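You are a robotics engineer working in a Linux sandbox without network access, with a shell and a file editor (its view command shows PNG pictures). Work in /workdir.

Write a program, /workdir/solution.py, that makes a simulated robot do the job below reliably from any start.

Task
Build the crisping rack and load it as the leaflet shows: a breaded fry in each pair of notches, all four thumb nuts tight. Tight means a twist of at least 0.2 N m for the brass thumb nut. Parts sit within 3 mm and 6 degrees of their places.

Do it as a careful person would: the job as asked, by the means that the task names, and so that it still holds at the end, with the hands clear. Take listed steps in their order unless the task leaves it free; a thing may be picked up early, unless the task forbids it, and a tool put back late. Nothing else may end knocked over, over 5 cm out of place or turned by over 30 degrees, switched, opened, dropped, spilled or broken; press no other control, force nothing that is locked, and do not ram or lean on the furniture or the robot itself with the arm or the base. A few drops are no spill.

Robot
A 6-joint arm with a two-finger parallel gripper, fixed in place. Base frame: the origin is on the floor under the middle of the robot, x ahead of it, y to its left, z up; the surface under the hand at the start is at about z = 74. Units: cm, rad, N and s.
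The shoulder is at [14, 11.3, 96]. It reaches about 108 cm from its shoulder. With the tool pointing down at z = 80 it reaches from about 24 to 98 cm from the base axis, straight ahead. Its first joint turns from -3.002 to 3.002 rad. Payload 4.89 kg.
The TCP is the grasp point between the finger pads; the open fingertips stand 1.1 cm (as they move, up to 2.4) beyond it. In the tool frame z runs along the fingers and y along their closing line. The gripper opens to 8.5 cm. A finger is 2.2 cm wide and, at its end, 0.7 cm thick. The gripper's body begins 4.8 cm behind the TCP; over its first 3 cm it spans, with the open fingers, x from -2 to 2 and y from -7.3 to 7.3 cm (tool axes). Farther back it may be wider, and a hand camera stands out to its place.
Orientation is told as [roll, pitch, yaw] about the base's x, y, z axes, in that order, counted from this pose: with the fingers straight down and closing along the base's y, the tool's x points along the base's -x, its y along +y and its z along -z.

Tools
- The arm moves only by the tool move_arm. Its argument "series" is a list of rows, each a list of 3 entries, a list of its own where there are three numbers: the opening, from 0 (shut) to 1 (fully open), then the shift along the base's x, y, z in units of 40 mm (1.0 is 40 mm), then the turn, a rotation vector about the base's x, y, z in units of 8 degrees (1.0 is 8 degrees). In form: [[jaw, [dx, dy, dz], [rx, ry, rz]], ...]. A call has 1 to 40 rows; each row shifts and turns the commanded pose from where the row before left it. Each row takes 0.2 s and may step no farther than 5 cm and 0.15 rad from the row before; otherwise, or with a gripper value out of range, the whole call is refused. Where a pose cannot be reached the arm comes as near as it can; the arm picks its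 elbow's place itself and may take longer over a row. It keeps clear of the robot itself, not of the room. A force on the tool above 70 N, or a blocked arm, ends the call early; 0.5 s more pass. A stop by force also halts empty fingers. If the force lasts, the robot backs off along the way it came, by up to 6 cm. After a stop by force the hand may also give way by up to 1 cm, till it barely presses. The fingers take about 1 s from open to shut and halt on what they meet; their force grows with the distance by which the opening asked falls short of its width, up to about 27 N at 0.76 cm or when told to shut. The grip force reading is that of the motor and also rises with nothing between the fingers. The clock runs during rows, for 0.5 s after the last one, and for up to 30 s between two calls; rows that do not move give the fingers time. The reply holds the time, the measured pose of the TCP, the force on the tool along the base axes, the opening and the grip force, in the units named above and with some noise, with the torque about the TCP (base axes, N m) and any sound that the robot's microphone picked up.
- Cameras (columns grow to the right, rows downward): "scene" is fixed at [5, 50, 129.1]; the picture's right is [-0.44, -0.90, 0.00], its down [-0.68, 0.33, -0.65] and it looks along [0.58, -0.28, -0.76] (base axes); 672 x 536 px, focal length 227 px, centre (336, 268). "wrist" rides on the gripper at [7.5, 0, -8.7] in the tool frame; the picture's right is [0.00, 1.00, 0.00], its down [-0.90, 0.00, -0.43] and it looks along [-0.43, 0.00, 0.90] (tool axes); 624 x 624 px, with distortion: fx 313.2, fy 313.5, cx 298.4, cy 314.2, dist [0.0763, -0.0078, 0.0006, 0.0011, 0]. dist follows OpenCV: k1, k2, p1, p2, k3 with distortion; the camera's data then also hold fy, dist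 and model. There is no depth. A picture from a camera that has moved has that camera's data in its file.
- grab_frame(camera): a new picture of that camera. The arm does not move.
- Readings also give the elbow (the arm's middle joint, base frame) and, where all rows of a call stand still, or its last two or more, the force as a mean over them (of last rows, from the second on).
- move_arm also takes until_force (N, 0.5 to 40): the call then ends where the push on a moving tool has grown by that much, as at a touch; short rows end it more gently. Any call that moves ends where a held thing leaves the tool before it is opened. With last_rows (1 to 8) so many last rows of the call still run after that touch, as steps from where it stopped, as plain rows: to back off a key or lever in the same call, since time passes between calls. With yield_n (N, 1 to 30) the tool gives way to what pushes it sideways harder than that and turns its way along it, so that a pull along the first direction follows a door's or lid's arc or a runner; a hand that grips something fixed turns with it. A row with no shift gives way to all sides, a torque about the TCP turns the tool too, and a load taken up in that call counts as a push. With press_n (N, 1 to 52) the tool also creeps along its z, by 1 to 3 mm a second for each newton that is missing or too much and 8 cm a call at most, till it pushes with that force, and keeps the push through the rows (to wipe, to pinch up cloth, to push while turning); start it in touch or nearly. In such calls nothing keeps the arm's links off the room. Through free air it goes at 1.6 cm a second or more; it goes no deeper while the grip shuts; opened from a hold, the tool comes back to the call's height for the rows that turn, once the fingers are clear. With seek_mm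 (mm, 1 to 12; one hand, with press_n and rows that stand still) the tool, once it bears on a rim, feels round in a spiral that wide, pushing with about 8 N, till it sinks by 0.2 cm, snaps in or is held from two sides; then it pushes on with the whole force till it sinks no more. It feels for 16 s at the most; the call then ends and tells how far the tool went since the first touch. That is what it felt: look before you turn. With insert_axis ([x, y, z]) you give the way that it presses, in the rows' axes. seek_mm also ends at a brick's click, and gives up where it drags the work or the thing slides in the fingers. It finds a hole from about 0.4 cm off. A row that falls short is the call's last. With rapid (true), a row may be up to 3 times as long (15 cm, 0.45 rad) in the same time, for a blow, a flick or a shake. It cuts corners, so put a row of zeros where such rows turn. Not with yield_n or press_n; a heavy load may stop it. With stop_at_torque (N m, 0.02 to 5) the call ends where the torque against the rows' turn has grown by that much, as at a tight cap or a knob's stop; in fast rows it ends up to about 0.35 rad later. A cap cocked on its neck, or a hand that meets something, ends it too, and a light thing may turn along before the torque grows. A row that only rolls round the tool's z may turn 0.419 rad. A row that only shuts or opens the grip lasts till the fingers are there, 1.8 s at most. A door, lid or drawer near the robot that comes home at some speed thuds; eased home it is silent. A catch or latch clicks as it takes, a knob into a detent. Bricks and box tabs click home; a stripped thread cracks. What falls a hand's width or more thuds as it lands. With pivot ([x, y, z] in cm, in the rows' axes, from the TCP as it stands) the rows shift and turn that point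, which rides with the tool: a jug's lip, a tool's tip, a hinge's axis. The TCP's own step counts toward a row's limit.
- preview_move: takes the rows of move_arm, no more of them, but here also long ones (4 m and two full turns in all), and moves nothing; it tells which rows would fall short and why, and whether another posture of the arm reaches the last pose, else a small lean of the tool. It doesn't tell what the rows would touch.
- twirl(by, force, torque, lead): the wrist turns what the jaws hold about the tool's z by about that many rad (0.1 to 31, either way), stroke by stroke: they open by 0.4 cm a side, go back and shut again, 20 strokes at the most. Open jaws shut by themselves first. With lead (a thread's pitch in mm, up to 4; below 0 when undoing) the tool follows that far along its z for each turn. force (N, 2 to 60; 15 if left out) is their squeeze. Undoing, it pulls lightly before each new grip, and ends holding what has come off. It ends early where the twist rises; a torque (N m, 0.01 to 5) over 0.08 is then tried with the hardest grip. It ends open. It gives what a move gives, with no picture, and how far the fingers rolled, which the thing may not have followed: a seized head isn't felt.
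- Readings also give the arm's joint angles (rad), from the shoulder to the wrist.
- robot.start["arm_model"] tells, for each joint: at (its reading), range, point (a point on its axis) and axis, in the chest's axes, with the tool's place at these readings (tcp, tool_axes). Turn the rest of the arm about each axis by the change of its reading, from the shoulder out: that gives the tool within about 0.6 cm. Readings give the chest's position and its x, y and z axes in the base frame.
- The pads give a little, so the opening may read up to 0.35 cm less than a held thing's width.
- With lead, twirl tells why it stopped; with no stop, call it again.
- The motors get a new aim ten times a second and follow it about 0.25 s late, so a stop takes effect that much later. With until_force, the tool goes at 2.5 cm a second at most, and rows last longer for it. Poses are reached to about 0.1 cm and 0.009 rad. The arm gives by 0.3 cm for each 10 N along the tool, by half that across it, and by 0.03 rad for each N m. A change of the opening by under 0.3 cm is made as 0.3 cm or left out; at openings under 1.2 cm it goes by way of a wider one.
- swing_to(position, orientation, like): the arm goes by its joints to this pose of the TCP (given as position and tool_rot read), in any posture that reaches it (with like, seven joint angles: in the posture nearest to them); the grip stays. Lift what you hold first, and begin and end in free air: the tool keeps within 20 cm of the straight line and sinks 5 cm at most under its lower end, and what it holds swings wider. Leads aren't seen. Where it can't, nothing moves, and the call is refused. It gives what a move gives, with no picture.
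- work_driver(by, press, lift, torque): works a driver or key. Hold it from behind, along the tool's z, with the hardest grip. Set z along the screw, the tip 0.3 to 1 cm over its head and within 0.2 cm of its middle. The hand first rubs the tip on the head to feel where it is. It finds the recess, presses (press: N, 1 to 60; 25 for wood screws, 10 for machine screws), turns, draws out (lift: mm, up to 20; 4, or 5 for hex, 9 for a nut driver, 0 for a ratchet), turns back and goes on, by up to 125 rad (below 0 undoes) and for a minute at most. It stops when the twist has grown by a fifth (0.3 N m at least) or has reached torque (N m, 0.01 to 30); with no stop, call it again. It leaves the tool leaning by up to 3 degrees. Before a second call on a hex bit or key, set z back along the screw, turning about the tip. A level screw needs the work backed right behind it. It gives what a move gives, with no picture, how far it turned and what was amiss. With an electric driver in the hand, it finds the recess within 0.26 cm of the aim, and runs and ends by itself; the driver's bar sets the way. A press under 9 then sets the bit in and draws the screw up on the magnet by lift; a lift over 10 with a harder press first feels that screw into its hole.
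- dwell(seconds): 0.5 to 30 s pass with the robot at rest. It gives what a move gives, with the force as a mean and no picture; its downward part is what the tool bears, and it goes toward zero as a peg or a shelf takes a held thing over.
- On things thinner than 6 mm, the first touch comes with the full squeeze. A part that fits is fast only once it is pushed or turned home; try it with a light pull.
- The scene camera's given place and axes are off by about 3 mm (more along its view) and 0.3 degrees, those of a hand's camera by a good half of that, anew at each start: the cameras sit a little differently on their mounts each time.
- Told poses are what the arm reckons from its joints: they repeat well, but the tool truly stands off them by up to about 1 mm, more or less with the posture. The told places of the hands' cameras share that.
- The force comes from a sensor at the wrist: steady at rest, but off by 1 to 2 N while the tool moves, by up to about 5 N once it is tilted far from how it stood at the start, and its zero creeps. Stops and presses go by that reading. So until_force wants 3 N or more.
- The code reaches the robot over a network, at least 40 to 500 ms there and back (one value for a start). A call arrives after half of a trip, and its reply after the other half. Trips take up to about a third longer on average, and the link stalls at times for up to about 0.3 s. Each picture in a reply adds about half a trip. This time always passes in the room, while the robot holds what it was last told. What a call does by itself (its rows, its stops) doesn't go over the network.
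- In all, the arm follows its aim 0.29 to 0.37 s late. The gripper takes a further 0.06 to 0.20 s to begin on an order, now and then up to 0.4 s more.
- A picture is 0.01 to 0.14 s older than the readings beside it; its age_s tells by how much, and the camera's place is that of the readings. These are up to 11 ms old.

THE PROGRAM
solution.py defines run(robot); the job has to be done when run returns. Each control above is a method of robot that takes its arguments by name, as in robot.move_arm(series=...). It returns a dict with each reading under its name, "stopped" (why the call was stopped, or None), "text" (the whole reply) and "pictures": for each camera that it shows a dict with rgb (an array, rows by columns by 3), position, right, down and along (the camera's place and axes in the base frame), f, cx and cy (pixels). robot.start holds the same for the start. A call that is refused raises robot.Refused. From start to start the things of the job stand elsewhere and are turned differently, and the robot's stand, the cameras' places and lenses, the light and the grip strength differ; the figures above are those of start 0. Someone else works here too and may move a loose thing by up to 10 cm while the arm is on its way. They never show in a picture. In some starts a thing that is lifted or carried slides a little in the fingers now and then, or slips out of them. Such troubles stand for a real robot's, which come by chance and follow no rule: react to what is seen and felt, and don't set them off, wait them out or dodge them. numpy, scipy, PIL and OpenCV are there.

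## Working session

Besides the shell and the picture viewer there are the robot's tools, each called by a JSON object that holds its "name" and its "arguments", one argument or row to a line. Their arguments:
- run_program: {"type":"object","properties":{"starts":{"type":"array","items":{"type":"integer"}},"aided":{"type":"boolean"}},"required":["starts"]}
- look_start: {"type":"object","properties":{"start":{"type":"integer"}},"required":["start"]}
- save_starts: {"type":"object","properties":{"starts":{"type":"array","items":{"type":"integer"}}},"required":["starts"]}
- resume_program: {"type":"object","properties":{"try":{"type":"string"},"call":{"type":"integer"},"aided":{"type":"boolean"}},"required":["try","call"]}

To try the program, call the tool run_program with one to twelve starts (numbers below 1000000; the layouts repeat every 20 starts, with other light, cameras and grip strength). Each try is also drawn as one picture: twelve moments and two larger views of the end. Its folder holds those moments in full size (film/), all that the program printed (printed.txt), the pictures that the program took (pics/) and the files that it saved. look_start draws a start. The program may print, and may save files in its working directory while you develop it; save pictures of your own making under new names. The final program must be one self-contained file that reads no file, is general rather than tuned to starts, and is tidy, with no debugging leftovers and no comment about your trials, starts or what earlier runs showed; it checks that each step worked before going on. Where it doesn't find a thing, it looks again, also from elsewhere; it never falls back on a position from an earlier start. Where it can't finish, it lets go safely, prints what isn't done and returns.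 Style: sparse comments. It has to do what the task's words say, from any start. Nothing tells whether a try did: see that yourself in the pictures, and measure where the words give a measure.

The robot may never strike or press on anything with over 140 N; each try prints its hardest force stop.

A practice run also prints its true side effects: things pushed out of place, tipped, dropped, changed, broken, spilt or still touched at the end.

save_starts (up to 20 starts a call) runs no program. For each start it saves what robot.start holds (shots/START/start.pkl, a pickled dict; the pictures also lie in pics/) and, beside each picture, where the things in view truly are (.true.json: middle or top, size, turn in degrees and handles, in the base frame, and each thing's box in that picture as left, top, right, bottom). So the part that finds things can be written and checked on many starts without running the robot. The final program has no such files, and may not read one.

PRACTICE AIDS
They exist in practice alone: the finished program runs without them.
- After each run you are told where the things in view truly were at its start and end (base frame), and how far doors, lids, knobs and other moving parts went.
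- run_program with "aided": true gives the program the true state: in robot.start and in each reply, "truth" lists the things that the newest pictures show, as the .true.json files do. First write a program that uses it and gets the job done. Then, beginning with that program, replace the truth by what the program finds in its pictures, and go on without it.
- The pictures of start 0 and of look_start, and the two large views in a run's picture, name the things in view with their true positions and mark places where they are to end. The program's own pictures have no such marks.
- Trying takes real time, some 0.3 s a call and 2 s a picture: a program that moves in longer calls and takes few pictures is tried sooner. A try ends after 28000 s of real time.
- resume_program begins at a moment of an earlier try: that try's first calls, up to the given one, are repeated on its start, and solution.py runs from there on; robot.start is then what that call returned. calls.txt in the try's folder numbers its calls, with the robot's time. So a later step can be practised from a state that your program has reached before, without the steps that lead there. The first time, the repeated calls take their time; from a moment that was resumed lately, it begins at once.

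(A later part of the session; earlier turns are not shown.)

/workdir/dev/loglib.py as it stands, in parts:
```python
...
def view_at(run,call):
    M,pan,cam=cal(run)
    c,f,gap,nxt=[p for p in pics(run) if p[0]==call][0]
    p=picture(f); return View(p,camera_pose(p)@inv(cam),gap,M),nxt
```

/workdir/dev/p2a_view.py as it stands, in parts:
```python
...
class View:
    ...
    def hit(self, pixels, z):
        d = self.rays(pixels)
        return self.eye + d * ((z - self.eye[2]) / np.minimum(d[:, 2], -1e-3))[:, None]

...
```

```bash
cd /workdir; sed -n '331,$p' dev/p4_job.py; cat dev/p9_dev.py
```

```text
        for _ in range(3):
            if grasp is None:
                break
            _, T, gap = grasp
            self.travel(self.within_reach(self.raised(tool_pose(T[:3, 3], yaw_of(T), max(-0.3, lean_of(T))))), gap)
            before, view = thing.place, self.look()
            if thing not in self.take_stock(view, [kind] * (kind is FALLEN_SPACERS)):
                T, support, seen = fit([view], kind.outlines, thing.T, FLAT, 0.5)
                if support < 0.62 or seen < 0.4:
                    self.loose.remove(thing)
                    break
                thing.T = T
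            grasp = self.grasp_for(thing, slot)
            if apart(before, thing.place) < 0.7:
                return grasp
        return None

    def take_hold(self, kind, gap):
        """Shuts on the part, and a little further each time that a soft one gives way."""
        for more in (0.0, 0.06, 0.12) if kind.squeeze else (0.0,):
            width = self.arm.grip(kind.squeeze - more)
            if -0.4 < width - kind.width < 0.25 and self.arm.reply["grip_force"] > 0.7 and not self.arm.dropped:
                return True
            self.arm.grip(gap)
        return False

    def pick(self, thing, slot):
        kind = thing.kind
        thing.misses += 1
        grasp = self.close_in(thing, slot)
        if grasp is None:
            return False
        _, T, gap = grasp
        if np.abs(T[:3, :3] - self.arm.aim[:3, :3]).max() > 0.1:
            self.travel(self.within_reach(self.raised(T)), gap)
        over = shifted(T, UP * (2 * kind.half[2] - kind.toe + 1.0))
        way = [shifted(over, 2 * UP)] * (apart(over[:3, 3], self.arm.aim[:3, 3]) > 2)
        if not self.arm.move(*way, over, step=2.0, opening=gap) or self.lower(T, 4.0) > 0.25:
            return False
        if not self.take_hold(kind, gap):
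            return False
        self.loose.remove(thing)
        self.kind, self.origin = kind, pose(thing.place, yaw_of(self.arm.measured))
        self.held = inv(self.arm.measured) @ self.origin
        self.held[1, 3] = 0.0
        return True

    def put_back(self):
        """Sets the held part down where it was taken from."""
        kind = self.kind
        turns = self.turns_for(kind, self.held, self.origin, self.obstacles(), 12) or [(0, 0)]
        goal = self.origin @ pose(yaw=turns[0][1]) @ inv(self.held)
        self.travel(self.within_reach(self.raised(goal)))
        if not self.arm.dropped and self.arm.move(shifted(goal, 4 * UP), shifted(goal, 2 * UP), step=2.0):
            self.lower(goal, 3.0)
        self.let_go()
        self.loose.append(Thing(kind, self.origin))

    def stand_up(self, thing):
        """Takes a fallen spacer with the hand leaning one way, and sets it on end with the hand leaning the other."""
        if self.pick(thing, None):
            self.kind = SPACERS
            self.held = self.held @ pose(pitch=-np.sign(lean_of(self.arm.aim)) * np.pi / 2)
            self.origin = at_height(self.origin, TABLE + SPACERS.half[2])
            self.put_back()

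    def line_up(self, slot, turn):
        """Hovers over the place and measures the pan and the held part there; gives the tool's pose at the seat."""
        for _ in range(4):
            seat = self.pan @ slot @ pose(yaw=turn) @ inv(self.held)
            # From a little way back, a held fry hides the one below it.
            hover = self.raised(shifted(seat, -3.5 * heading(yaw_of(seat))) if self.kind is FRIES else seat)
            self.travel(hover)
            if self.arm.dropped:
                return None
            view = self.look()
            if not self.see_held(view):
                return None
            if not self.follow_pan(view):
                self.spot_pan()
                continue
            before, seat = seat, self.pan @ slot @ pose(yaw=turn) @ inv(self.held)
            if np.abs(seat - before)[:3, :3].max() < 0.1 and apart(seat[:3, 3], before[:3, 3]) < 1.2:
                return seat
        return None

    def lay(self, seat):
        return (self.arm.move(at_height(seat, self.arm.aim[2, 3] - 0.5), shifted(seat, 1.8 * UP), step=2.0)
                and self.lower(shifted(seat, 0.08 * UP), 3.5) < 0.4)

    def thread_on(self, slot, seat, seek):
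        """Lowers a rail, spacer or nut over the tips of the posts, down to its seat or to the thread."""
        drop = POST_TOP + self.kind.half[2] - slot[2, 3]
        goal = shifted(seat, UP * (0.25 if self.kind is NUTS else -0.15))
        if not self.arm.move(shifted(seat, UP * (drop + 0.5)), step=1.0, rest=1):
            return False
        short = self.lower(goal, 8.0)
        if seek and short > drop - 0.75 and not self.arm.dropped:
            self.arm.move(rest=4, press_n=6.0, seek_mm=3.0)
            self.arm.forget()
            if self.arm.measured[2, 3] < seat[2, 3] + drop - 0.4:
                short = self.lower(at_height(self.arm.aim, goal[2, 3]), 8.0)
        if 0.6 < short < drop - 0.6 and not self.arm.dropped:
            short = self.lower(at_height(self.arm.aim, goal[2, 3]), 14.0)
        return short < 0.6

    def tighten(self, slot):
        """Runs the nut down and tightens it. A nut that binds at once is taken off again."""
        nut = self.arm.aim @ self.held
        square = grasp_pose(NUTS, at_height(self.pan @ slot, nut[2, 3] + 0.1), yaw_of(self.arm.aim), 0.0)
        if apart(square[:3, 3], self.arm.aim[:3, 3]) > 0.25 or abs(lean_of(self.arm.aim)) > 0.04:
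            self.arm.grip(NUTS.width + 1.0)
            self.arm.move(shifted(square, 0.5 * UP), square, step=0.5)
        turned = 0.0
        for _ in range(7):
            rolled, stopped = self.arm.twirl(by=25.0, torque=0.3, lead=1.0)
            turned += rolled
            if self.arm.gap < NUTS.width - 0.5:
                return False
            if stopped:
                if turned > 20:
                    return True
                self.arm.twirl(by=-turned - 8.0, torque=0.5, lead=-1.0)
                return False
        raise Trouble("a thumb nut doesn't come tight")

    def place(self, slot):
        kind = self.kind
        turns = self.turns_for(kind, self.held, self.pan @ slot, self.obstacles())
        for attempt in range(4 if turns else 0):
            seat = self.line_up(slot, turns[0][1])
            if seat is None or self.clearance(seat, kind.width + 1.0, self.obstacles()) < 0:
                break
            done = self.lay(seat) if kind is FRIES else self.thread_on(slot, seat, attempt > 0)
            if self.arm.dropped:
                break
            if done and (kind is not NUTS or self.tighten(slot)):
                self.let_go()
                return True
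        return False

    def check(self, kind, slot, view=None):
        """Tells whether the part sits in its place. One that sits badly is noted as loose again."""
        goal, found = self.pan @ slot, None
        for height, turn in ((11, 0), (15, np.pi / 2)) if view is None else ((0, 0), (11, 0), (15, np.pi / 2)):
            if height:
                view = self.look_down_on(goal, height, yaw_of(goal) + turn + np.array([0, np.pi]))
            good, T = self.seated(view, kind, slot)
            if good:
                return True
            found = T if found is None else found
        if kind is NUTS:
            raise Trouble("a thumb nut that felt tight isn't seen in its place")
        if found is not None:
            self.loose.append(Thing(kind, found))
        return False

    def fill(self, kind, slots):
        """Puts one part in one of these places, and gives that place."""
        for _ in range(14):
            thing, slot = self.choose(kind, slots)
            fallen = [t for t in self.loose if t.kind is FALLEN_SPACERS and t.misses < 3]
            if thing is None and kind is SPACERS and fallen:
                self.stand_up(fallen[0])
            elif thing is None:
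                if not self.search(kind):
                    raise Trouble(f"no {kind.name} is to be seen where the hand can take it")
            elif not self.pick(thing, slot):
                continue
            elif self.place(slot):
                self.rise()
                if self.check(kind, slot, None if kind is FRIES else self.look()):
                    return slot
            elif self.arm.dropped or self.arm.gap < kind.width - 0.5:
                self.kind = self.held = None
                self.search(kind, everywhere=False)
            else:
                self.put_back()
        raise Trouble(f"a {kind.name} would not go into its place")

    def missing(self, slots):
        return [slot for slot in slots if not any(slot is filled for _, filled in self.built)]

    def do_step(self, kind, slots):
        while self.missing(slots):
            self.built.append((kind, self.fill(kind, self.missing(slots))))

    def build(self):
        self.survey()
        for _, kind, slots in STEPS:
            self.do_step(kind, slots)
        for _ in range(3):
            self.arm.opening = FULL_GAP
            view = self.look_down_on(self.pan, 25, yaw_of(self.pan) + np.array([-0.5, 0.5]) * np.pi)
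            self.built = [(kind, slot) for kind, slot in self.built if slot[2, 3] < 9 or self.check(kind, slot, view)]
            if not self.missing(STEPS[-1][2]):
                return
            self.do_step(*STEPS[-1][1:])

    def withdraw(self):
        if self.kind:
            self.put_back()
        radius, azimuth = self.arm.polar(self.arm.aim[:3, 3])
        spot = at_height(pose(self.arm.hub + np.clip(radius, 45, 60) * heading(azimuth)), TABLE + 32)[:3, 3]
        self.travel(tool_pose(spot, azimuth), FULL_GAP)


def run(robot):
    job = Job(robot)
    for stage in (job.build, job.withdraw):
        try:
            stage()
        except (Trouble, robot.Refused) as trouble:
            print("Stopped:", trouble)
    undone = [f"{len(job.missing(slots))} of the {name}" for name, _, slots in STEPS if job.missing(slots)]
    print("Not done: " + ", ".join(undone) if undone else "The rack is built, tightened and loaded.")


import time as _time, json as _json, traceback as _tb
_out = open('log.txt', 'w')
_depth = [0]
def _fmt(x):
    if isinstance(x, np.ndarray) and x.shape == (4, 4):
        e = Rotation.from_matrix(x[:3, :3] @ (FINGERS_DOWN if x[2, 2] < 0 else np.eye(3))).as_euler('xyz')
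        return '<%.2f %.2f %.2f|%.3f %.3f %.3f>' % (*x[:3, 3], *e)
    if isinstance(x, np.bool_): return str(bool(x))
    if isinstance(x, Thing): return '%s%s' % (x.kind.name, _fmt(x.T))
    if isinstance(x, Kind): return x.name
    if isinstance(x, View): return 'view'
    if isinstance(x, (float, np.floating)): return '%.2f' % x
    if isinstance(x, (list, tuple)): return '(' + ' '.join(_fmt(y) for y in x[:6]) + ')'
    if isinstance(x, np.ndarray): return np.array2string(x, precision=2, suppress_small=True)[:70]
    return str(x)[:60]
def _log(*a):
    _out.write(' ' * _depth[0] + ' '.join(str(x) for x in a) + '\n'); _out.flush()
def _wrap(cls, name, extra=None, enter=False):
    if not hasattr(cls, name): return
    f = getattr(cls, name)
    def g(self, *a, **k):
        if enter: _log('>', name, *map(_fmt, a))
        _depth[0] += enter
        try: r = f(self, *a, **k)
        finally: _depth[0] -= enter
        _log('<' if enter else '=', name, *([] if enter else map(_fmt, a)), *([k] if k else []), '->', _fmt(r), extra(self) if extra else '')
        return r
    setattr(cls, name, g)
_spent = {}; _known = []
class _Robot:
    def __init__(self, robot): self.r = robot; self.n = 0; self.start = robot.start; self.Refused = robot.Refused; self.pic = 0
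    def __getattr__(self, name):
        def call(**k):
            self.n += 1
            t0 = _time.time()
            r = getattr(self.r, name)(**k)
            _spent[name] = _spent.get(name, 0) + _time.time() - t0
            if name == 'twirl' and 'fingers rolled' not in r: _log('KEYS', list(r))
            if name == 'grab_frame':
                _log('#%d' % self.n, 'picture', k['camera'])
                T = r.get('truth') or []
                if isinstance(T, dict): T = T.get('things') or [x for v in T.values() for x in (v.get('things', []) if isinstance(v, dict) else v)]
                for t in T:
                    key = np.array(t['centre'] + [t['tilt'] / 10])
                    if not any(n == t['name'] and np.abs(key - c).max() < 0.15 for n, c in _known):
                        _known.append((t['name'], key))
                        if self.n > 21: _log('TRUE', t['name'], t['centre'], t['yaw'], t['tilt'])
            elif 'position' in r:
                o = {a: b for a, b in k.items() if a != 'series'}
                notes = [l for l in r['text'].split('\n') if not l.startswith(('time', 'position', 'tool_rot', 'ft_force', 'torque', 'finger_gap', 'grip_force', 'joint', 'elbow', 'chest', 'mean'))]
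                _log('#%d' % self.n, name, len(k.get('series', [])), o or '', 't', r['time'], r['position'], r['tool_rot'], 'F', r['ft_force'], 'gap', r['finger_gap'], r['grip_force'], ' | '.join(notes)[:330])
            return r
        return call
_fit = fit
_last = [None]
def fit(*a):
    r = _fit(*a); _last[0] = r
    return r
_best = best_fit
def best_fit(*a):
    r = _best(*a); _last[0] = r
    return r
_sup = lambda j: 'sup %.2f seen %.2f' % _last[0][1:]
for _n in ('fill', 'pick', 'place', 'survey', 'search', 'spot_pan', 'thread_on', 'put_down', 'line_up', 'tighten', 'put_back', 'stand_up', 'check', 'lay', 'withdraw'): _wrap(Job, _n, enter=True)
_wrap(Job, 'see_held', lambda j: _sup(j) + ' held ' + _fmt(j.held) + ' at ' + _fmt(j.arm.measured @ j.held))
_wrap(Job, 'follow_pan', lambda j: _sup(j) + ' ' + _fmt(j.pan)); _wrap(Job, 'seated', _sup); _wrap(Job, 'lower'); _wrap(Job, 'choose'); _wrap(Job, 'close_in')
_take = Job.take_stock
def _t(self, *a, **k):
    r = _take(self, *a, **k); _log('stock', len(r), 'of', ''.join(sorted(t.kind.name[0] if t.kind is not FALLEN_SPACERS else 'X' for t in self.loose))); return r
Job.take_stock = _t
_survey = Job.survey
def _s(self):
    _survey(self); _log('mount', _fmt(self.mount), 'pan', _fmt(self.pan), 'leaflet', self.leaflet and _fmt(self.leaflet.frame))
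    import pickle; pickle.dump((self.mount, self.pan, self.camera), open('cal.pkl', 'wb'))
    for t in self.loose: _log('  ', _fmt(t), t.sightings)
Job.survey = _s
_run = run
def run(robot):
    t = _time.time()
    try: _run(_Robot(robot))
    except Exception: _log(_tb.format_exc()); print(_tb.format_exc()[-600:])
    _log('real', _time.time() - t, _spent, _time.process_time())
```

```bash
cd /workdir; cat dev/lib.py dev/loglib.py dev/show.py dev/ed.py dev/digest.py; grep -n "left the tool" runs/0{08,09,10,11,12,18}*/log.txt | cut -c1-260
```

```text
import glob, json, pickle, sys, time, os
import numpy as np, cv2
np.set_printoptions(precision=3,suppress=True,linewidth=170)
for _f in sorted(glob.glob('/workdir/dev/p[12]*.py')): exec(compile(open(_f).read(),_f,'exec'))
def picture(f):
    d=json.load(open(f.replace('.png','.json'))); d['rgb']=cv2.imread(f)[:,:,::-1].copy(); return d
def files(run): return sorted(glob.glob(f'/workdir/runs/{run}/pics/*_wrist.png'),key=lambda f:int(f.split('/')[-1].split('_')[0]))
_s=pickle.load(open('/workdir/shots/0/start.pkl','rb'))
_T=pose(_s['position'],*_s['tool_rot'][::-1]); _T[:3,:3]=_T[:3,:3]@FINGERS_DOWN
CAM=inv(_T)@camera_pose(_s['pictures']['wrist'])
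def load(f,gap=8.5,mount=np.eye(4)):
    p=picture(f); return View(p,camera_pose(p)@inv(CAM),gap,mount)
def truth(run): return json.load(open(f'/workdir/runs/{run}/truth.json'))
def true_pan(run):
    t=[t for t in truth(run) if t['name']=='drip pan'][0]; return pose(t['centre'][:2]+[74.0],np.radians(t['yaw']))
def canvas(v,k=2): return cv2.resize(v.rgb.clip(0,255).astype(np.uint8)[:,:,::-1],None,fx=k,fy=k,interpolation=cv2.INTER_CUBIC)
def dots(im,px,k=2,c=(0,255,0),r=1):
    for p in np.reshape(px,(-1,2)):
        if np.all(np.abs(p)<5000): cv2.circle(im,tuple(int(round(((q+.5)*k-.5)*8)) for q in p),r*8,c,-1,cv2.LINE_AA,3)
def draw(im,v,outlines,T,k=2,c=(0,255,0),r=1):
    for o in outlines:
        P=o.trace(v,T)[0]
        if len(P): dots(im,v.project(apply(T,P)),k,c,r)
def sheet(ims,cols,f='/workdir/dev/a.jpg'):
    ims=list(ims)
    while len(ims)%cols: ims.append(ims[0]*0)
    cv2.imwrite(f,np.vstack([np.hstack(ims[i:i+cols]) for i in range(0,len(ims),cols)]),[1,92])
SURVEYS=[f'008_start{s}' for s in (7,8,11,13,18,19,4,12)]
def survey(run):
    V=[load(f) for f in files(run)[1:]]
    M,pan,ok=calibrate(V,true_pan(run)); return V,M,pan,ok
def true_things(run,name):
    return [pose(t['centre'],np.radians(t['yaw']+(90 if 'fry' in name else 0))) for t in truth(run) if t['name']==name]
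import re
def pics(run):
    """[(call, file, gap, following log lines)] for the wrist pictures of a run."""
    L=open(f'/workdir/runs/{run}/log.txt').read().split('\n'); F=files(run)[1:]; out=[]; gap=8.5
    for i,l in enumerate(L):
        m=re.search(r' gap ([\d.]+)',l)
        if m and '#' in l: gap=float(m[1])
        m=re.match(r' *#(\d+) picture wrist',l)
        if m:
            nxt=[]
            for x in L[i+1:]:
                if x.strip().startswith('#'): break
                nxt.append(x.strip())
            out.append((int(m[1]),F[len(out)] if len(out)<len(F) else None,gap,nxt))
    return out
def parse(s,tool=False):
    v=[float(x) for x in s.strip('<>').replace('|',' ').split()]
    T=pose(v[:3],v[5],v[4],v[3])
    if tool: T[:3,:3]=T[:3,:3]@FINGERS_DOWN
    return T
def poses(l): return re.findall(r'<-?\d[^<>]*\|[^<>]*>',l)
def cal(run): return pickle.load(open(f'/workdir/runs/{run}/cal.pkl','rb'))
def view_at(run,call):
    M,pan,cam=cal(run)
    c,f,gap,nxt=[p for p in pics(run) if p[0]==call][0]
    p=picture(f); return View(p,camera_pose(p)@inv(cam),gap,M),nxt
exec(open('/workdir/dev/lib.py').read()); exec(open('/workdir/dev/loglib.py').read())
# usage: show.py cols run:call[:x,y,z[:halfpx]] ...
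ims=[]
for a in sys.argv[2:]:
    p=a.split(':'); v=view_at(p[0],int(p[1]))[0]; im=canvas(v,1)
    if len(p)>2:
        c=v.project(np.array([float(x) for x in p[2].split(',')])); h=int(p[3]) if len(p)>3 else 60
        im=cv2.resize(cv2.getRectSubPix(im,(2*h,2*h),tuple(map(float,c))),(480,480),interpolation=cv2.INTER_CUBIC)
    else: im=cv2.resize(im,(480,480),interpolation=cv2.INTER_AREA)
    cv2.putText(im,p[0][4:]+' #'+p[1],(5,18),0,0.6,(0,255,0),1); ims.append(im)
sheet(ims,int(sys.argv[1]))
def sub(f,a,b):
    f='/workdir/dev/'+f+'.py'
    s=open(f).read(); assert s.count(a)==1,(f,a,s.count(a)); open(f,'w').write(s.replace(a,b))
import sys,re,glob,numpy as np
for d in sorted(sum([glob.glob(f'/workdir/runs/{a}*') for a in sys.argv[1:]],[])):
    L=open(d+'/log.txt').read().split('\n'); print('==',d.split('/')[-1], re.sub(r'(\.\d)\d+',r'\1',L[-2][:150]))
    kind='';call='';S={};G=[];tw=[];cur=[]
    def say(x): print('  ',call,kind,x[:150])
    for i,l in enumerate(L):
        s=l.strip()
        m=re.match(r'#(\d+)',s)
        if m: call=m[0]
        m=re.match(r'> fill (\w+)',s)
        if m: kind=m[1]
        if s.startswith('mount'): print('  ',s[:60], re.sub(r'.*leaflet','leaflet',s), '| found', ''.join(sorted(x.strip()[0] for x in L[i+1:i+25] if re.match(r' +(rail|fry|spacer|thumb nut)<',x))))
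        if 'left the tool' in s: say('DROP '+s[s.index('['):][:22]+re.search(r'in row \d+',s)[0] if 'in row' in s else 'DROP '+s)
        elif 'out of reach' in s or 'blocked' in s or 'sound' in s or 'heard' in s or 'above 70' in s: say(s[s.index('['):s.index(']')+1]+s[s.index(' gap'):][14:])
        if re.match(r'< (pick|place|thread_on|lay|check|tighten|search) -> False|< line_up -> None|> (put_back|stand_up|search)|= close_in.*None',s): say(s[:90])
        if s.startswith('> spot_pan') and kind: say(s)
        if s.startswith('Traceback') or 'Error' in s or s.startswith('KEYS'): say(s)
        m=re.match(r'= see_held view -> (\w+) sup ([\d.]+) .* held <(\S+) (\S+) (\S+)\|(\S+) (\S+)',s)
        if m:
            S.setdefault('held '+kind,[]).append(float(m[2])); z0=dict(rail=1.82,fry=1.87,spacer=1.82,thumb=1.99)[kind]
            if m[1]=='False' or abs(float(m[3]))>0.2 or abs(float(m[5])-z0)>0.22 or abs(float(m[7]))>0.04: say('held x %s dz %.2f pitch %s sup %s'%(m[3],float(m[5])-z0,m[7],m[2]))
        m=re.match(r'= seated view (\w+).* -> \((\w+) (.*)\) sup ([\d.]+)',s)
        if m:
            S.setdefault('seat '+m[1],[]).append(float(m[4]))
            if m[2]!='True': say('seated False '+m[1]+' '+m[3]+' '+m[4])
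        if s.startswith('= follow_pan view -> False'): say(s[:60])
        m=re.search(r'gap (1\.[5-9]\d*) ([\d.]+)',s)
        if m and kind=='fry' and 'move_arm 3 ' in s: G.append(float(m[2]))
        m=re.search(r'fingers rolled: (\S+)',s)
        if m: cur.append(float(m[1]))
        if s.startswith('< tighten') and cur: tw.append('%.0f/%d'%(sum(cur),len(cur))); cur=[]
    print('  ',' '.join('%s %.2f'%(k,min(v)) for k,v in S.items()),'| fry grip',(min(G),max(G)) if G else '',tw)
runs/009_start4/log.txt:446:   #194 move_arm 8  t 429.0 [16.09, 41.92, 85.57] [-0.002, -0.002, 2.316] F [-0.6, 0.2, -0.4] gap 0.0 20.0 stopped in row 6: the held thing left the tool; the commanded pose is now the measured one
runs/009_start4/log.txt:581:   #255 move_arm 8  t 960.0 [41.79, 4.8, 83.73] [-0.002, 0.002, -0.26] F [-0.1, -0.5, 0.1] gap 0.0 20.6 stopped in row 5: the held thing left the tool; the commanded pose is now the measured one
runs/009_start4/log.txt:681:   #302 move_arm 2  t 1367.0 [36.75, 32.4, 89.4] [0.002, 0.0, -0.52] F [-0.4, -0.4, -0.1] gap 0.0 20.3 stopped in row 2: the held thing left the tool; the commanded pose is now the measured one
runs/012_start19/log.txt:174:  #70 move_arm 3  t 128.6 [65.96, -52.0, 77.09] [0.0, -0.002, -0.106] F [-0.3, -0.3, -0.1] gap 2.16 1.5 stopped in row 3: the held thing left the tool; the commanded pose is now the measured one
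runs/012_start19/log.txt:704:  #273 move_arm 3  t 475.6 [51.59, -61.22, 77.21] [0.0, 0.005, -0.075] F [-0.2, -0.5, -0.3] gap 1.6 0.1 stopped in row 3: the held thing left the tool; the commanded pose is now the measured one
runs/012_start7/log.txt:571:   #212 move_arm 14  t 449.1 [71.18, 23.13, 89.34] [0.002, 0.004, 0.347] F [-0.1, -1.0, 0.4] gap 0.0 31.0 heard: thud | stopped in row 6: the held thing left the tool; the commanded pose is now the measured one
runs/018_start101/log.txt:571:   #211 move_arm 8  t 395.6 [78.3, 29.53, 89.47] [0.0, 0.002, -0.258] F [-0.1, 0.7, 0.0] gap 0.0 22.3 heard: thud | stopped in row 8: the held thing left the tool; the commanded pose is now the measured one
runs/018_start102/log.txt:103:   #38 move_arm 8  t 92.0 [35.28, 49.18, 86.78] [-0.004, 0.002, 2.341] F [-0.1, 0.6, -0.2] gap 0.0 29.7 stopped in row 7: the held thing left the tool; the commanded pose is now the measured one
runs/018_start102/log.txt:626:   #233 move_arm 8  t 501.1 [31.18, 20.75, 84.73] [0.004, -0.002, 0.265] F [0.0, 0.4, -0.7] gap 0.0 29.2 stopped in row 5: the held thing left the tool; the commanded pose is now the measured one
runs/018_start102/log.txt:690:  #259 move_arm 3  t 546.8 [86.39, 4.76, 77.22] [0.0, 0.002, 0.566] F [-0.2, 0.8, -0.1] gap 2.35 1.1 stopped in row 3: the held thing left the tool; the commanded pose is now the measured one
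runs/018_start102/log.txt:731:  #277 move_arm 3  t 582.2 [75.17, -2.77, 77.2] [0.002, 0.002, 0.614] F [-0.2, 0.2, 0.2] gap 1.73 0.0 stopped in row 3: the held thing left the tool; the commanded pose is now the measured one
runs/018_start103/log.txt:674:  #252 move_arm 3  t 443.9 [84.74, -5.75, 77.27] [0.0, 0.002, 0.97] F [0.1, 0.1, -0.7] gap 1.68 0.0 stopped in row 3: the held thing left the tool; the commanded pose is now the measured one
runs/018_start106/log.txt:634:  #236 move_arm 3  t 430.2 [91.98, 11.25, 77.22] [0.0, 0.003, 0.667] F [0.2, 0.0, -0.2] gap 1.89 1.4 stopped in row 3: the held thing left the tool; the commanded pose is now the measured one
runs/018_start108/log.txt:634:  #236 move_arm 3  t 436.3 [97.17, 6.04, 77.34] [0.0, -0.15, 0.99] F [0.2, 0.7, 0.4] gap 1.72 0.1 stopped in row 3: the held thing left the tool; the commanded pose is now the measured one
runs/018_start109/log.txt:502:   #185 move_arm 8  t 390.2 [40.07, 23.62, 84.23] [-0.002, -0.002, 0.26] F [-0.2, -0.2, -0.6] gap 0.0 21.3 stopped in row 5: the held thing left the tool; the commanded pose is now the measured one
runs/018_start109/log.txt:626:   #233 move_arm 8  t 474.2 [30.44, 23.34, 89.34] [-0.002, -0.002, 0.264] F [-0.3, -0.1, -0.7] gap 0.0 12.2 heard: thud | stopped in row 8: the held thing left the tool; the commanded pose is now the measured onegrep: runs/008*/log.txt: No such file or directory
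```

```bash
cd /workdir; awk '/#21[0-9] /{f=1} f' runs/018_start109/log.txt | cut -c1-220 | head -120; ls runs/018_start109 runs/018_start109/film
```

```text
   #210 move_arm 2  t 433.9 [58.46, 18.9, 88.64] [0.004, -0.005, 0.794] F [0.0, 0.1, -0.5] gap 2.56 25.8 
   #211 move_arm 4 {'until_force': 8.0} t 435.8 [58.49, 18.96, 87.23] [0.004, -0.005, 0.794] F [0.2, 0.4, 0.0] gap 2.56 26.1 stopped in row 4: the force on the tool changed by as much as was asked; the commanded pose now
   = lower <58.40 18.93 86.84|-0.000 -0.009 0.793> 8.00 -> 0.39 
  < thread_on -> True 
  #212 move_arm 3  t 437.7 [58.46, 18.87, 87.21] [0.004, -0.005, 0.794] F [-0.5, 0.5, -0.1] gap 3.8 0.1 
 < place -> True 
 #213 move_arm 1  t 438.8 [58.46, 18.88, 88.81] [0.002, -0.005, 0.794] F [0.0, -0.3, -0.9] gap 3.8 0.1 
 #214 picture wrist
 > check thumb nut <-11.50 3.60 10.58|0.000 0.000 0.000> view
  = follow_pan view -> True sup 0.92 seen 0.47 <52.80 29.63 74.00|0.000 0.000 2.362>
  = seated view thumb nut <-11.50 3.60 11.18|0.000 0.000 0.000> -> (True <58.50 19.05 85.24|0.000 0.000 2.362>) sup 0.97 seen 1.00
 < check -> True 
< fill -> <-11.50 3.60 10.58|0.000 0.000 0.000> 
> fill thumb nut (<11.50 -3.60 10.58|0.000 0.000 0.000> <11.50 3.60 10.58|0.000 0.000 0.000>)
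 = choose thumb nut (<11.50 -3.60 10.58|0.000 0.000 0.000> <11.50 3.60 10.58|0.000 0.000 0.000>) -> (thumb nut<35.11 26.45 74.78|0.000 0.000 0.000> <11.50 -3.60 10.58|0.000 0.000 0.000>) 
 > pick thumb nut<35.11 26.45 74.78|0.000 0.000 0.000> <11.50 -3.60 10.58|0.000 0.000 0.000>
  #215 move_arm 10  t 442.3 [35.08, 26.48, 88.79] [0.002, 0.002, 0.258] F [0.2, -0.2, -0.5] gap 4.32 0.1 
  #216 picture wrist
  stock 2 of fffftt
  = close_in thumb nut<35.14 26.45 74.78|0.000 0.000 0.000> <11.50 -3.60 10.58|0.000 0.000 0.000> -> (-7.35 <35.14 26.45 76.77|0.000 0.000 0.262> 4.30) 
  #217 move_arm 7  t 445.1 [35.2, 26.45, 78.97] [0.002, 0.003, 0.26] F [-0.2, -0.2, -0.1] gap 4.32 0.1 
  #218 move_arm 5 {'until_force': 4.0} t 447.1 [35.17, 26.46, 76.83] [0.002, 0.003, 0.26] F [-0.1, -0.1, 0.0] gap 4.32 0.1 
  = lower <35.14 26.45 76.77|0.000 0.000 0.262> 4.00 -> 0.00 
  #219 move_arm 3  t 449.5 [35.17, 26.46, 76.84] [0.002, 0.002, 0.26] F [-0.2, -0.1, 0.3] gap 2.68 25.3 
 < pick -> True 
 > place <11.50 -3.60 10.58|0.000 0.000 0.000>
  > line_up <11.50 -3.60 10.58|0.000 0.000 0.000> 4.71
   #220 move_arm 8  t 451.9 [35.17, 26.44, 89.4] [0.002, 0.002, 0.26] F [-0.1, -0.2, -1.6] gap 2.68 26.2 
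   #221 move_arm 8  t 454.5 [47.2, 40.3, 89.35] [0.002, -0.003, 0.789] F [-0.5, -0.9, -1.1] gap 2.68 25.8 
   #222 picture wrist
   = see_held view -> True sup 1.00 seen 0.75 held <-0.00 -0.02 2.05|0.002 0.013 0.000> at <47.22 40.30 87.30|-0.000 0.010 0.789>
   = follow_pan view -> True sup 0.97 seen 0.40 <52.83 29.68 74.00|0.000 0.000 2.365>
  < line_up -> <47.13 40.29 86.63|0.002 -0.013 0.794> 
  > thread_on <11.50 -3.60 10.58|0.000 0.000 0.000> <47.13 40.29 86.63|0.002 -0.013 0.794> False
   #223 move_arm 2  t 456.4 [47.18, 40.29, 88.65] [0.001, -0.012, 0.797] F [-0.4, -0.3, -0.9] gap 2.68 25.8 
   #224 move_arm 4 {'until_force': 8.0} t 458.3 [47.2, 40.31, 87.22] [0.002, -0.014, 0.798] F [-0.2, 0.0, 0.2] gap 2.68 25.7 stopped in row 4: the force on the tool changed by as much as was asked; the commanded pose now
   = lower <47.13 40.29 86.88|0.002 -0.013 0.794> 8.00 -> 0.34 
  < thread_on -> True 
  #225 move_arm 3  t 460.2 [47.19, 40.31, 87.22] [0.0, -0.012, 0.798] F [-0.4, -0.4, 0.1] gap 3.8 0.1 
 < place -> True 
 #226 move_arm 1  t 461.3 [47.2, 40.32, 88.82] [0.0, -0.014, 0.798] F [-0.3, -0.4, -0.9] gap 3.8 0.1 
 #227 picture wrist
 > check thumb nut <11.50 -3.60 10.58|0.000 0.000 0.000> view
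  = follow_pan view -> True sup 0.97 seen 0.39 <52.83 29.68 74.00|0.000 0.000 2.365>
  = seated view thumb nut <11.50 -3.60 11.18|0.000 0.000 0.000> -> (True <47.19 40.37 85.13|0.000 0.000 2.365>) sup 1.00 seen 1.00
 < check -> True 
< fill -> <11.50 -3.60 10.58|0.000 0.000 0.000> 
> fill thumb nut (<11.50 3.60 10.58|0.000 0.000 0.000>)
 = choose thumb nut (<11.50 3.60 10.58|0.000 0.000 0.000>) -> (thumb nut<30.46 23.36 74.78|0.000 0.000 0.000> <11.50 3.60 10.58|0.000 0.000 0.000>) 
 > pick thumb nut<30.46 23.36 74.78|0.000 0.000 0.000> <11.50 3.60 10.58|0.000 0.000 0.000>
  #228 move_arm 9  t 464.6 [30.46, 23.36, 88.84] [0.002, 0.004, 0.264] F [0.5, 0.1, -0.5] gap 4.28 0.1 
  #229 picture wrist
  stock 1 of fffft
  = close_in thumb nut<30.47 23.33 74.78|0.000 0.000 0.000> <11.50 3.60 10.58|0.000 0.000 0.000> -> (-7.35 <30.47 23.33 76.77|0.000 0.000 0.262> 4.30) 
  #230 move_arm 7  t 467.5 [30.45, 23.33, 79.02] [0.002, 0.005, 0.264] F [0.1, 0.0, -0.1] gap 4.28 0.0 
  #231 move_arm 5 {'until_force': 4.0} t 469.4 [30.52, 23.36, 76.79] [0.002, 0.004, 0.264] F [-0.3, -0.2, -0.2] gap 4.28 0.0 
  = lower <30.47 23.33 76.77|0.000 0.000 0.262> 4.00 -> 0.00 
  #232 move_arm 3  t 471.6 [30.48, 23.35, 76.81] [-0.002, -0.002, 0.264] F [-0.1, 0.0, 0.2] gap 2.68 25.5 
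 < pick -> True 
 > place <11.50 3.60 10.58|0.000 0.000 0.000>
  > line_up <11.50 3.60 10.58|0.000 0.000 0.000> 4.71
   #233 move_arm 8  t 474.2 [30.44, 23.34, 89.34] [-0.002, -0.002, 0.264] F [-0.3, -0.1, -0.7] gap 0.0 12.2 heard: thud | stopped in row 8: the held thing left the tool; the commanded pose is now the measured one
  < line_up -> None 
 < place -> False 
 > search thumb nut
  #234 move_arm 7  t 476.5 [35.63, 28.32, 97.97] [-0.002, 0.002, 0.763] F [-0.3, -0.6, -1.0] gap 8.52 0.0 
  #235 picture wrist
  stock 0 of ffff
  #236 move_arm 21  t 482.3 [35.65, 28.34, 104.0] [0.0, 0.0, -3.121] F [-0.3, -0.3, -0.5] gap 8.52 0.1 
  #237 picture wrist
  stock 0 of ffff
 < search {'everywhere': False} -> False 
 = choose thumb nut (<11.50 3.60 10.58|0.000 0.000 0.000>) -> (None None) 
 > search thumb nut
  #238 move_arm 21  t 488.3 [37.95, 30.36, 97.99] [0.0, 0.0, 0.761] F [-0.2, -0.3, -0.3] gap 8.52 0.1 
  #239 picture wrist
  stock 0 of ffff
  #240 move_arm 21  t 494.2 [35.66, 28.27, 104.01] [-0.002, 0.003, -3.121] F [0.3, -0.1, -0.9] gap 8.52 0.0 
  #241 picture wrist
  stock 0 of ffff
  #242 move_arm 19  t 499.9 [42.18, 54.56, 107.02] [0.0, 0.0, 0.983] F [0.1, -0.5, -0.7] gap 8.52 0.1 
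  #243 picture wrist
  stock 0 of ffff
  #244 move_arm 10  t 503.7 [28.73, 34.17, 106.97] [0.0, 0.0, 0.983] F [0.2, 0.1, -0.3] gap 8.52 0.1 
  #245 picture wrist
  stock 0 of ffff
  #246 move_arm 8  t 507.0 [40.63, 21.9, 106.99] [0.003, -0.002, 0.571] F [-0.5, 0.0, -0.5] gap 8.52 0.0 
  #247 picture wrist
  stock 1 of ffff
  #248 move_arm 7  t 510.2 [46.48, 6.7, 107.02] [0.002, 0.004, 0.167] F [-0.2, 0.3, -0.4] gap 8.52 0.1 
  #249 picture wrist
  stock 4 of ffff
  #250 move_arm 10  t 513.9 [72.52, 11.14, 106.99] [0.002, 0.004, 0.167] F [-0.5, -0.3, -0.6] gap 8.52 0.0 
  #251 picture wrist
  stock 4 of ffff
  #252 move_arm 11  t 517.9 [52.89, 29.72, 107.02] [0.0, 0.002, 0.56] F [0.4, -0.8, -0.4] gap 8.52 0.1 
  #253 picture wrist
  stock 2 of ffff
  #254 move_arm 17  t 523.0 [42.18, 54.57, 107.05] [0.005, -0.002, 2.484] F [0.1, -0.9, -0.5] gap 8.52 0.1 
  #255 picture wrist
  stock 0 of ffff
  #256 move_arm 10  t 526.8 [28.74, 34.23, 106.99] [0.004, -0.002, 2.484] F [0.0, 0.1, -0.5] gap 8.52 0.1 
  #257 picture wrist
  stock 0 of ffff
  #258 move_arm 8  t 530.3 [40.73, 21.93, 106.99] [0.0, 0.0, 2.066] F [-0.3, 0.0, -0.2] gap 8.52 0.1 
  #259 picture wrist
  stock 0 of ffff
  #260 move_arm 7  t 533.4 [46.52, 6.73, 107.0] [0.003, 0.001, 1.669] F [0.2, 0.0, -0.7] gap 8.52 0.1 
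  #261 picture wrist
  stock 0 of ffff
  #262 move_arm 10  t 537.0 [72.57, 11.13, 106.96] [0.003, 0.001, 1.669] F [-0.5, -0.5, -0.5] gap 8.52 0.1 
  #263 picture wrist
  stock 4 of ffff
  #264 move_arm 11  t 540.9 [52.85, 29.72, 107.0] [-0.002, 0.004, 2.061] F [0.2, -0.8, -0.5] gap 8.52 0.0 
  #265 picture wrist
  stock 0 of ffff
  #266 move_arm 23  t 547.3 [42.16, 54.61, 107.02] [0.0, 0.0, -0.515] F [0.2, -0.4, -0.4] gap 8.52 0.0 
  #267 picture wrist
  stock 0 of ffff
  #268 move_arm 10  t 551.1 [28.75, 34.21, 106.97] [0.002, 0.0, -0.513] F [0.0, 0.1, -0.4] gap 8.52 0.1 
runs/018_start109:
cal.pkl
calls.txt
film
film.png
log.txt
pics
printed.txt
solution.py

runs/018_start109/film:
00_0s.png
01_26s.png
02_55s.png
03_83s.png
04_114s.png
05_145s.png
06_199s.png
07_247s.png
08_308s.png
09_384s.png
10_476s.png
11_570s.png
```

```bash
cd /workdir; python3 dev/show.py 3 018_start109:229 018_start109:235 018_start109:237 018_start109:247 018_start109:245 018_start109:259
```

```text
(no output)
```

View /workdir/dev/a.jpg

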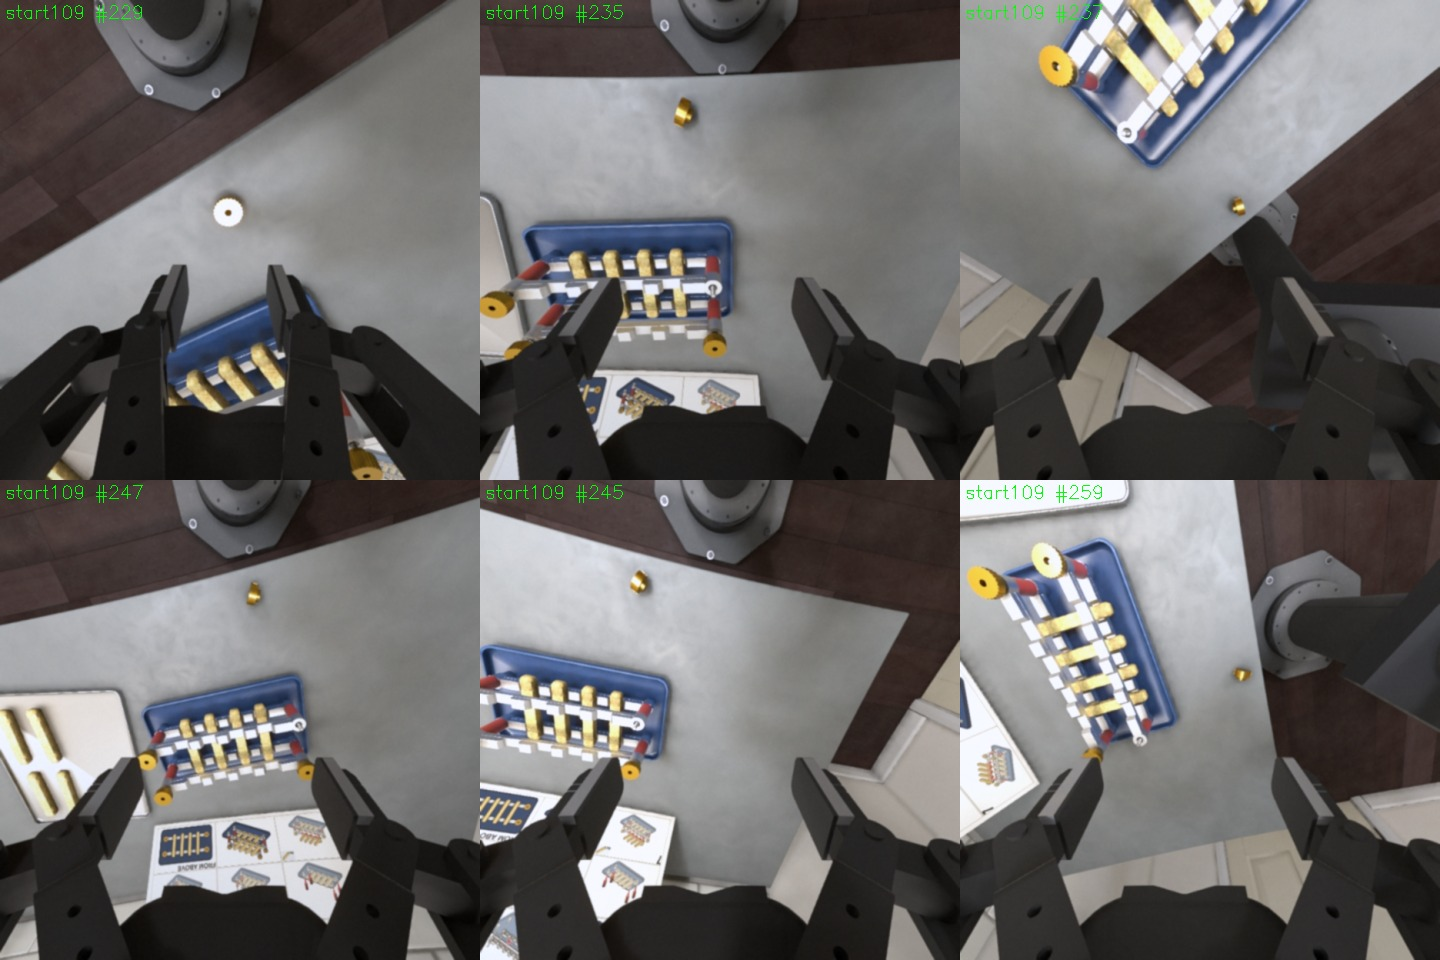

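```bash
cd /workdir; python3 - <<'E'
import re,glob,numpy as np
for d in sorted(glob.glob('runs/0*')):
    try: L=open(d+'/log.txt').read().split('\n')
    except: continue
    kind='';out=[]
    for l in L:
        s=l.strip()
        m=re.match(r'> fill (\w+)',s)
        if m: kind=m[1]
        if 'left the tool' in s and 'gap 0.0' in s: out.append(kind[0].upper()+'!DROP')
        m=re.match(r'= see_held view -> (\w+) sup ([\d.]+) .* held <(\S+) (\S+) (\S+)\|(\S+) (\S+)',s)
        if m and kind:
            z0=dict(rail=1.82,fry=1.87,spacer=1.82,thumb=1.99)[kind]
            dz=float(m[5])-z0
            out.append(kind[0]+('(%.2f,%.2f,%.2f)'%(float(m[3]),dz,float(m[7])) if abs(dz)>0.13 or abs(float(m[3]))>0.15 or abs(float(m[7]))>0.04 else ''))
    if len(out)>5: print(d[5:],' '.join(out))
E
for r in 009_start4:194 009_start4:255 009_start4:302 012_start7:212 018_start101:211 018_start102:233 018_start109:185 018_start109:233 018_start102:38; do f=${r%%:*}; n=${r##*:}; echo == $r; grep -E "#($((n-2))|$((n-1))|$n) " runs/$f/log.txt | cut -c1-170; done
```

```text
012_start11 r r f(-0.08,-0.20,-0.01) f f f s s s(-0.14,0.18,-0.00)
012_start13 r r f f f f s s s s r r t t t t f f f f(0.12,0.18,0.14) f(0.11,0.18,0.14) f(0.11,0.18,0.15) f(0.10,0.18,0.15) f(0.09,0.20,0.15) f(0.08,0.20,0.15) f(0.08,0.20,0.15) f(0.07,0.20,0.15) f(0.09,0.18,0.15) f(0.09,0.19,0.15)
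012_start19 r r r r r r f f f f s s s s(0.08,0.15,0.16) r r r r t t t t f(-0.12,0.33,-0.06) f f f(-0.02,0.16,-0.03)
012_start7 r r f(0.11,-0.15,-0.00) f f f(0.16,0.14,0.14) s s s s(0.09,0.07,0.14) r r t t T!DROP t t f(0.19,0.14,0.15) f(0.29,0.43,0.34) f(0.47,0.49,0.48) f(0.48,0.47,0.60) f(0.47,0.49,0.60)
018_start101 r r f f f f s s s s r r t t T!DROP t(0.13,0.22,0.04) t(0.06,0.31,0.05)
018_start102 r(-0.05,-0.23,-0.01) R!DROP r f f(-0.01,0.08,-0.09) f f s s s s r r t t t T!DROP t t f(0.01,0.32,-0.06) f f f
018_start103 r r r(0.02,-0.12,-0.04) f f f f s s s s(0.03,-0.13,-0.00) r r r r t t t t f(-0.01,0.16,-0.04) f f f(0.38,0.36,0.45)
018_start105 r(-0.03,-0.15,-0.00) r(0.01,-0.13,-0.00) f f f f s s(-0.06,-0.13,0.01) s s r(0.01,0.20,-0.00) r t t t t f f f f
018_start106 r r f f f f s s s s r(-0.04,-0.13,0.00) r t t t t f f f f(-0.15,0.46,-0.10)
018_start108 r r f f f f s s s s r r t t t t(0.07,0.15,0.00) f(0.07,0.28,0.12) f(0.08,0.08,0.13) f(0.38,0.23,0.44)
018_start109 r r f f f f s s s s r r(-0.08,0.17,0.00) T!DROP t t t T!DROP
018_start111 r r f(0.03,-0.25,-0.00) f f f s s s
== 009_start4:194
  #192 move_arm 3  t 426.3 [16.14, 41.96, 76.73] [-0.002, -0.002, 2.316] F [-0.4, -0.1, 0.3] gap 1.4 24.6 
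  #193 picture wrist
   #194 move_arm 8  t 429.0 [16.09, 41.92, 85.57] [-0.002, -0.002, 2.316] F [-0.6, 0.2, -0.4] gap 0.0 20.0 stopped in row 6: the held thing left the tool; the commanded p
== 009_start4:255
  #253 move_arm 3  t 957.4 [41.8, 4.79, 76.8] [-0.002, 0.004, -0.26] F [-0.2, -0.2, 0.8] gap 2.68 25.4 
  #254 picture wrist
   #255 move_arm 8  t 960.0 [41.79, 4.8, 83.73] [-0.002, 0.002, -0.26] F [-0.1, -0.5, 0.1] gap 0.0 20.6 stopped in row 5: the held thing left the tool; the commanded pose
== 009_start4:302
  #300 move_arm 3  t 1364.9 [36.73, 32.35, 86.61] [-0.002, 0.002, -0.52] F [-1.2, -1.6, 0.1] gap 2.68 24.4 
  #301 picture wrist
   #302 move_arm 2  t 1367.0 [36.75, 32.4, 89.4] [0.002, 0.0, -0.52] F [-0.4, -0.4, -0.1] gap 0.0 20.3 stopped in row 2: the held thing left the tool; the commanded pose 
== 012_start7:212
  #210 move_arm 3  t 444.6 [69.99, 8.0, 76.8] [0.003, -0.002, -0.002] F [-0.2, -0.6, 1.6] gap 2.7 44.1 
   #211 move_arm 8  t 447.1 [69.97, 8.0, 89.33] [0.003, -0.002, -0.002] F [-0.5, -0.1, -0.5] gap 2.7 44.2 
   #212 move_arm 14  t 449.1 [71.18, 23.13, 89.34] [0.002, 0.004, 0.347] F [-0.1, -1.0, 0.4] gap 0.0 31.0 heard: thud | stopped in row 6: the held thing left the tool; th
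== 018_start101:211
  #209 move_arm 5 {'until_force': 4.0} t 391.5 [78.26, 29.55, 76.86] [-0.003, -0.004, -0.258] F [0.3, 0.4, 1.0] gap 4.28 0.1 
  #210 move_arm 3  t 393.4 [78.26, 29.55, 76.88] [-0.003, -0.004, -0.258] F [0.1, 0.4, 1.1] gap 2.55 28.3 
   #211 move_arm 8  t 395.6 [78.3, 29.53, 89.47] [0.0, 0.002, -0.258] F [-0.1, 0.7, 0.0] gap 0.0 22.3 heard: thud | stopped in row 8: the held thing left the tool; the co
== 018_start102:233
  #231 move_arm 5 {'until_force': 4.0} t 496.9 [31.23, 20.74, 76.83] [0.004, 0.0, 0.265] F [-0.2, 0.0, 0.0] gap 4.27 0.0 
  #232 move_arm 3  t 499.1 [31.23, 20.74, 76.83] [0.004, 0.0, 0.265] F [-0.3, 0.0, 0.1] gap 2.57 37.1 
   #233 move_arm 8  t 501.1 [31.18, 20.75, 84.73] [0.004, -0.002, 0.265] F [0.0, 0.4, -0.7] gap 0.0 29.2 stopped in row 5: the held thing left the tool; the commanded pos
== 018_start109:185
  #183 move_arm 5 {'until_force': 4.0} t 386.2 [40.07, 23.66, 76.82] [-0.002, 0.0, 0.26] F [-0.4, -0.2, -0.1] gap 4.36 0.0 
  #184 move_arm 3  t 388.6 [40.08, 23.66, 76.83] [-0.002, 0.0, 0.26] F [-0.4, -0.1, -0.1] gap 2.64 25.6 
   #185 move_arm 8  t 390.2 [40.07, 23.62, 84.23] [-0.002, -0.002, 0.26] F [-0.2, -0.2, -0.6] gap 0.0 21.3 stopped in row 5: the held thing left the tool; the commanded p
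== 018_start109:233
  #231 move_arm 5 {'until_force': 4.0} t 469.4 [30.52, 23.36, 76.79] [0.002, 0.004, 0.264] F [-0.3, -0.2, -0.2] gap 4.28 0.0 
  #232 move_arm 3  t 471.6 [30.48, 23.35, 76.81] [-0.002, -0.002, 0.264] F [-0.1, 0.0, 0.2] gap 2.68 25.5 
   #233 move_arm 8  t 474.2 [30.44, 23.34, 89.34] [-0.002, -0.002, 0.264] F [-0.3, -0.1, -0.7] gap 0.0 12.2 heard: thud | stopped in row 8: the held thing left the tool; 
== 018_start102:38
  #36 move_arm 5 {'until_force': 4.0} t 87.7 [35.3, 49.2, 76.63] [-0.002, 0.002, 2.341] F [0.2, 0.7, 0.1] gap 2.95 0.0 
  #37 move_arm 3  t 89.9 [35.29, 49.19, 76.62] [-0.002, 0.002, 2.341] F [0.0, 0.5, 0.1] gap 1.39 37.0 
   #38 move_arm 8  t 92.0 [35.28, 49.18, 86.78] [-0.004, 0.002, 2.341] F [-0.1, 0.6, -0.2] gap 0.0 29.7 stopped in row 7: the held thing left the tool; the commanded pose
```

```bash
cd /workdir; awk '/#211 /{f=1} f' runs/018_start101/log.txt | cut -c1-170 | grep -E "picture|close_in|choose|see_held" | head -24; python3 - <<'E'
exec(open('/workdir/dev/lib.py').read()); exec(open('/workdir/dev/loglib.py').read())
v,_=view_at('018_start109',235); print(v.hit([[203*624/480,112*624/480]],75.4))
E
```

```text
  #213 picture wrist
 = choose thumb nut (<11.50 -3.60 10.58|0.000 0.000 0.000> <11.50 3.60 10.58|0.000 0.000 0.000>) -> (thumb nut<58.76 45.53 74.78|0.000 0.000 0.000> <11.50 -3.60 10.58|0.0
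  #215 picture wrist
  = close_in thumb nut<58.82 45.49 74.78|0.000 0.000 0.000> <11.50 -3.60 10.58|0.000 0.000 0.000> -> (-7.35 <58.82 45.49 76.77|0.000 0.000 0.524> 4.30) 
 = choose thumb nut (<11.50 -3.60 10.58|0.000 0.000 0.000> <11.50 3.60 10.58|0.000 0.000 0.000>) -> (thumb nut<78.23 34.49 74.78|0.000 0.000 0.000> <11.50 -3.60 10.58|0.0
  #222 picture wrist
  = close_in thumb nut<78.16 34.57 74.78|0.000 0.000 0.035> <11.50 -3.60 10.58|0.000 0.000 0.000> -> (-7.35 <78.16 34.57 76.77|0.000 0.000 0.262> 4.30) 
   #228 picture wrist
   = see_held view -> True sup 0.55 seen 0.74 held <0.13 0.01 2.21|-0.003 0.043 -0.000> at <60.96 33.99 87.20|0.002 0.036 0.738>
   #233 picture wrist
   = see_held view -> True sup 0.51 seen 0.74 held <0.06 0.01 2.30|-0.003 0.053 -0.000> at <61.18 34.13 87.16|0.003 0.008 0.736>
 #240 picture wrist
  #242 picture wrist
  #244 picture wrist
[[31.387 20.203 75.4  ]]
```

```bash
cd /workdir; python3 dev/show.py 4 018_start109:235:31.39,20.2,75.4:30 018_start109:237:31.39,20.2,75.4:30 018_start109:245:31.39,20.2,75.4:30 018_start109:259:31.39,20.2,75.4:30 018_start101:222:78.16,34.57,75:40 018_start101:213:78.16,34.57,75:30 018_start101:228:60.96,33.99,87.2:80 018_start101:215:58.82,45.49,75:40 018_start109:229:30.47,23.33,75:40 018_start109:222:47.22,40.3,87.3:80 018_start109:216:35.14,26.45,75:40  018_start109:216:30.47,23.33,75:40
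```

```text
(no output)
```

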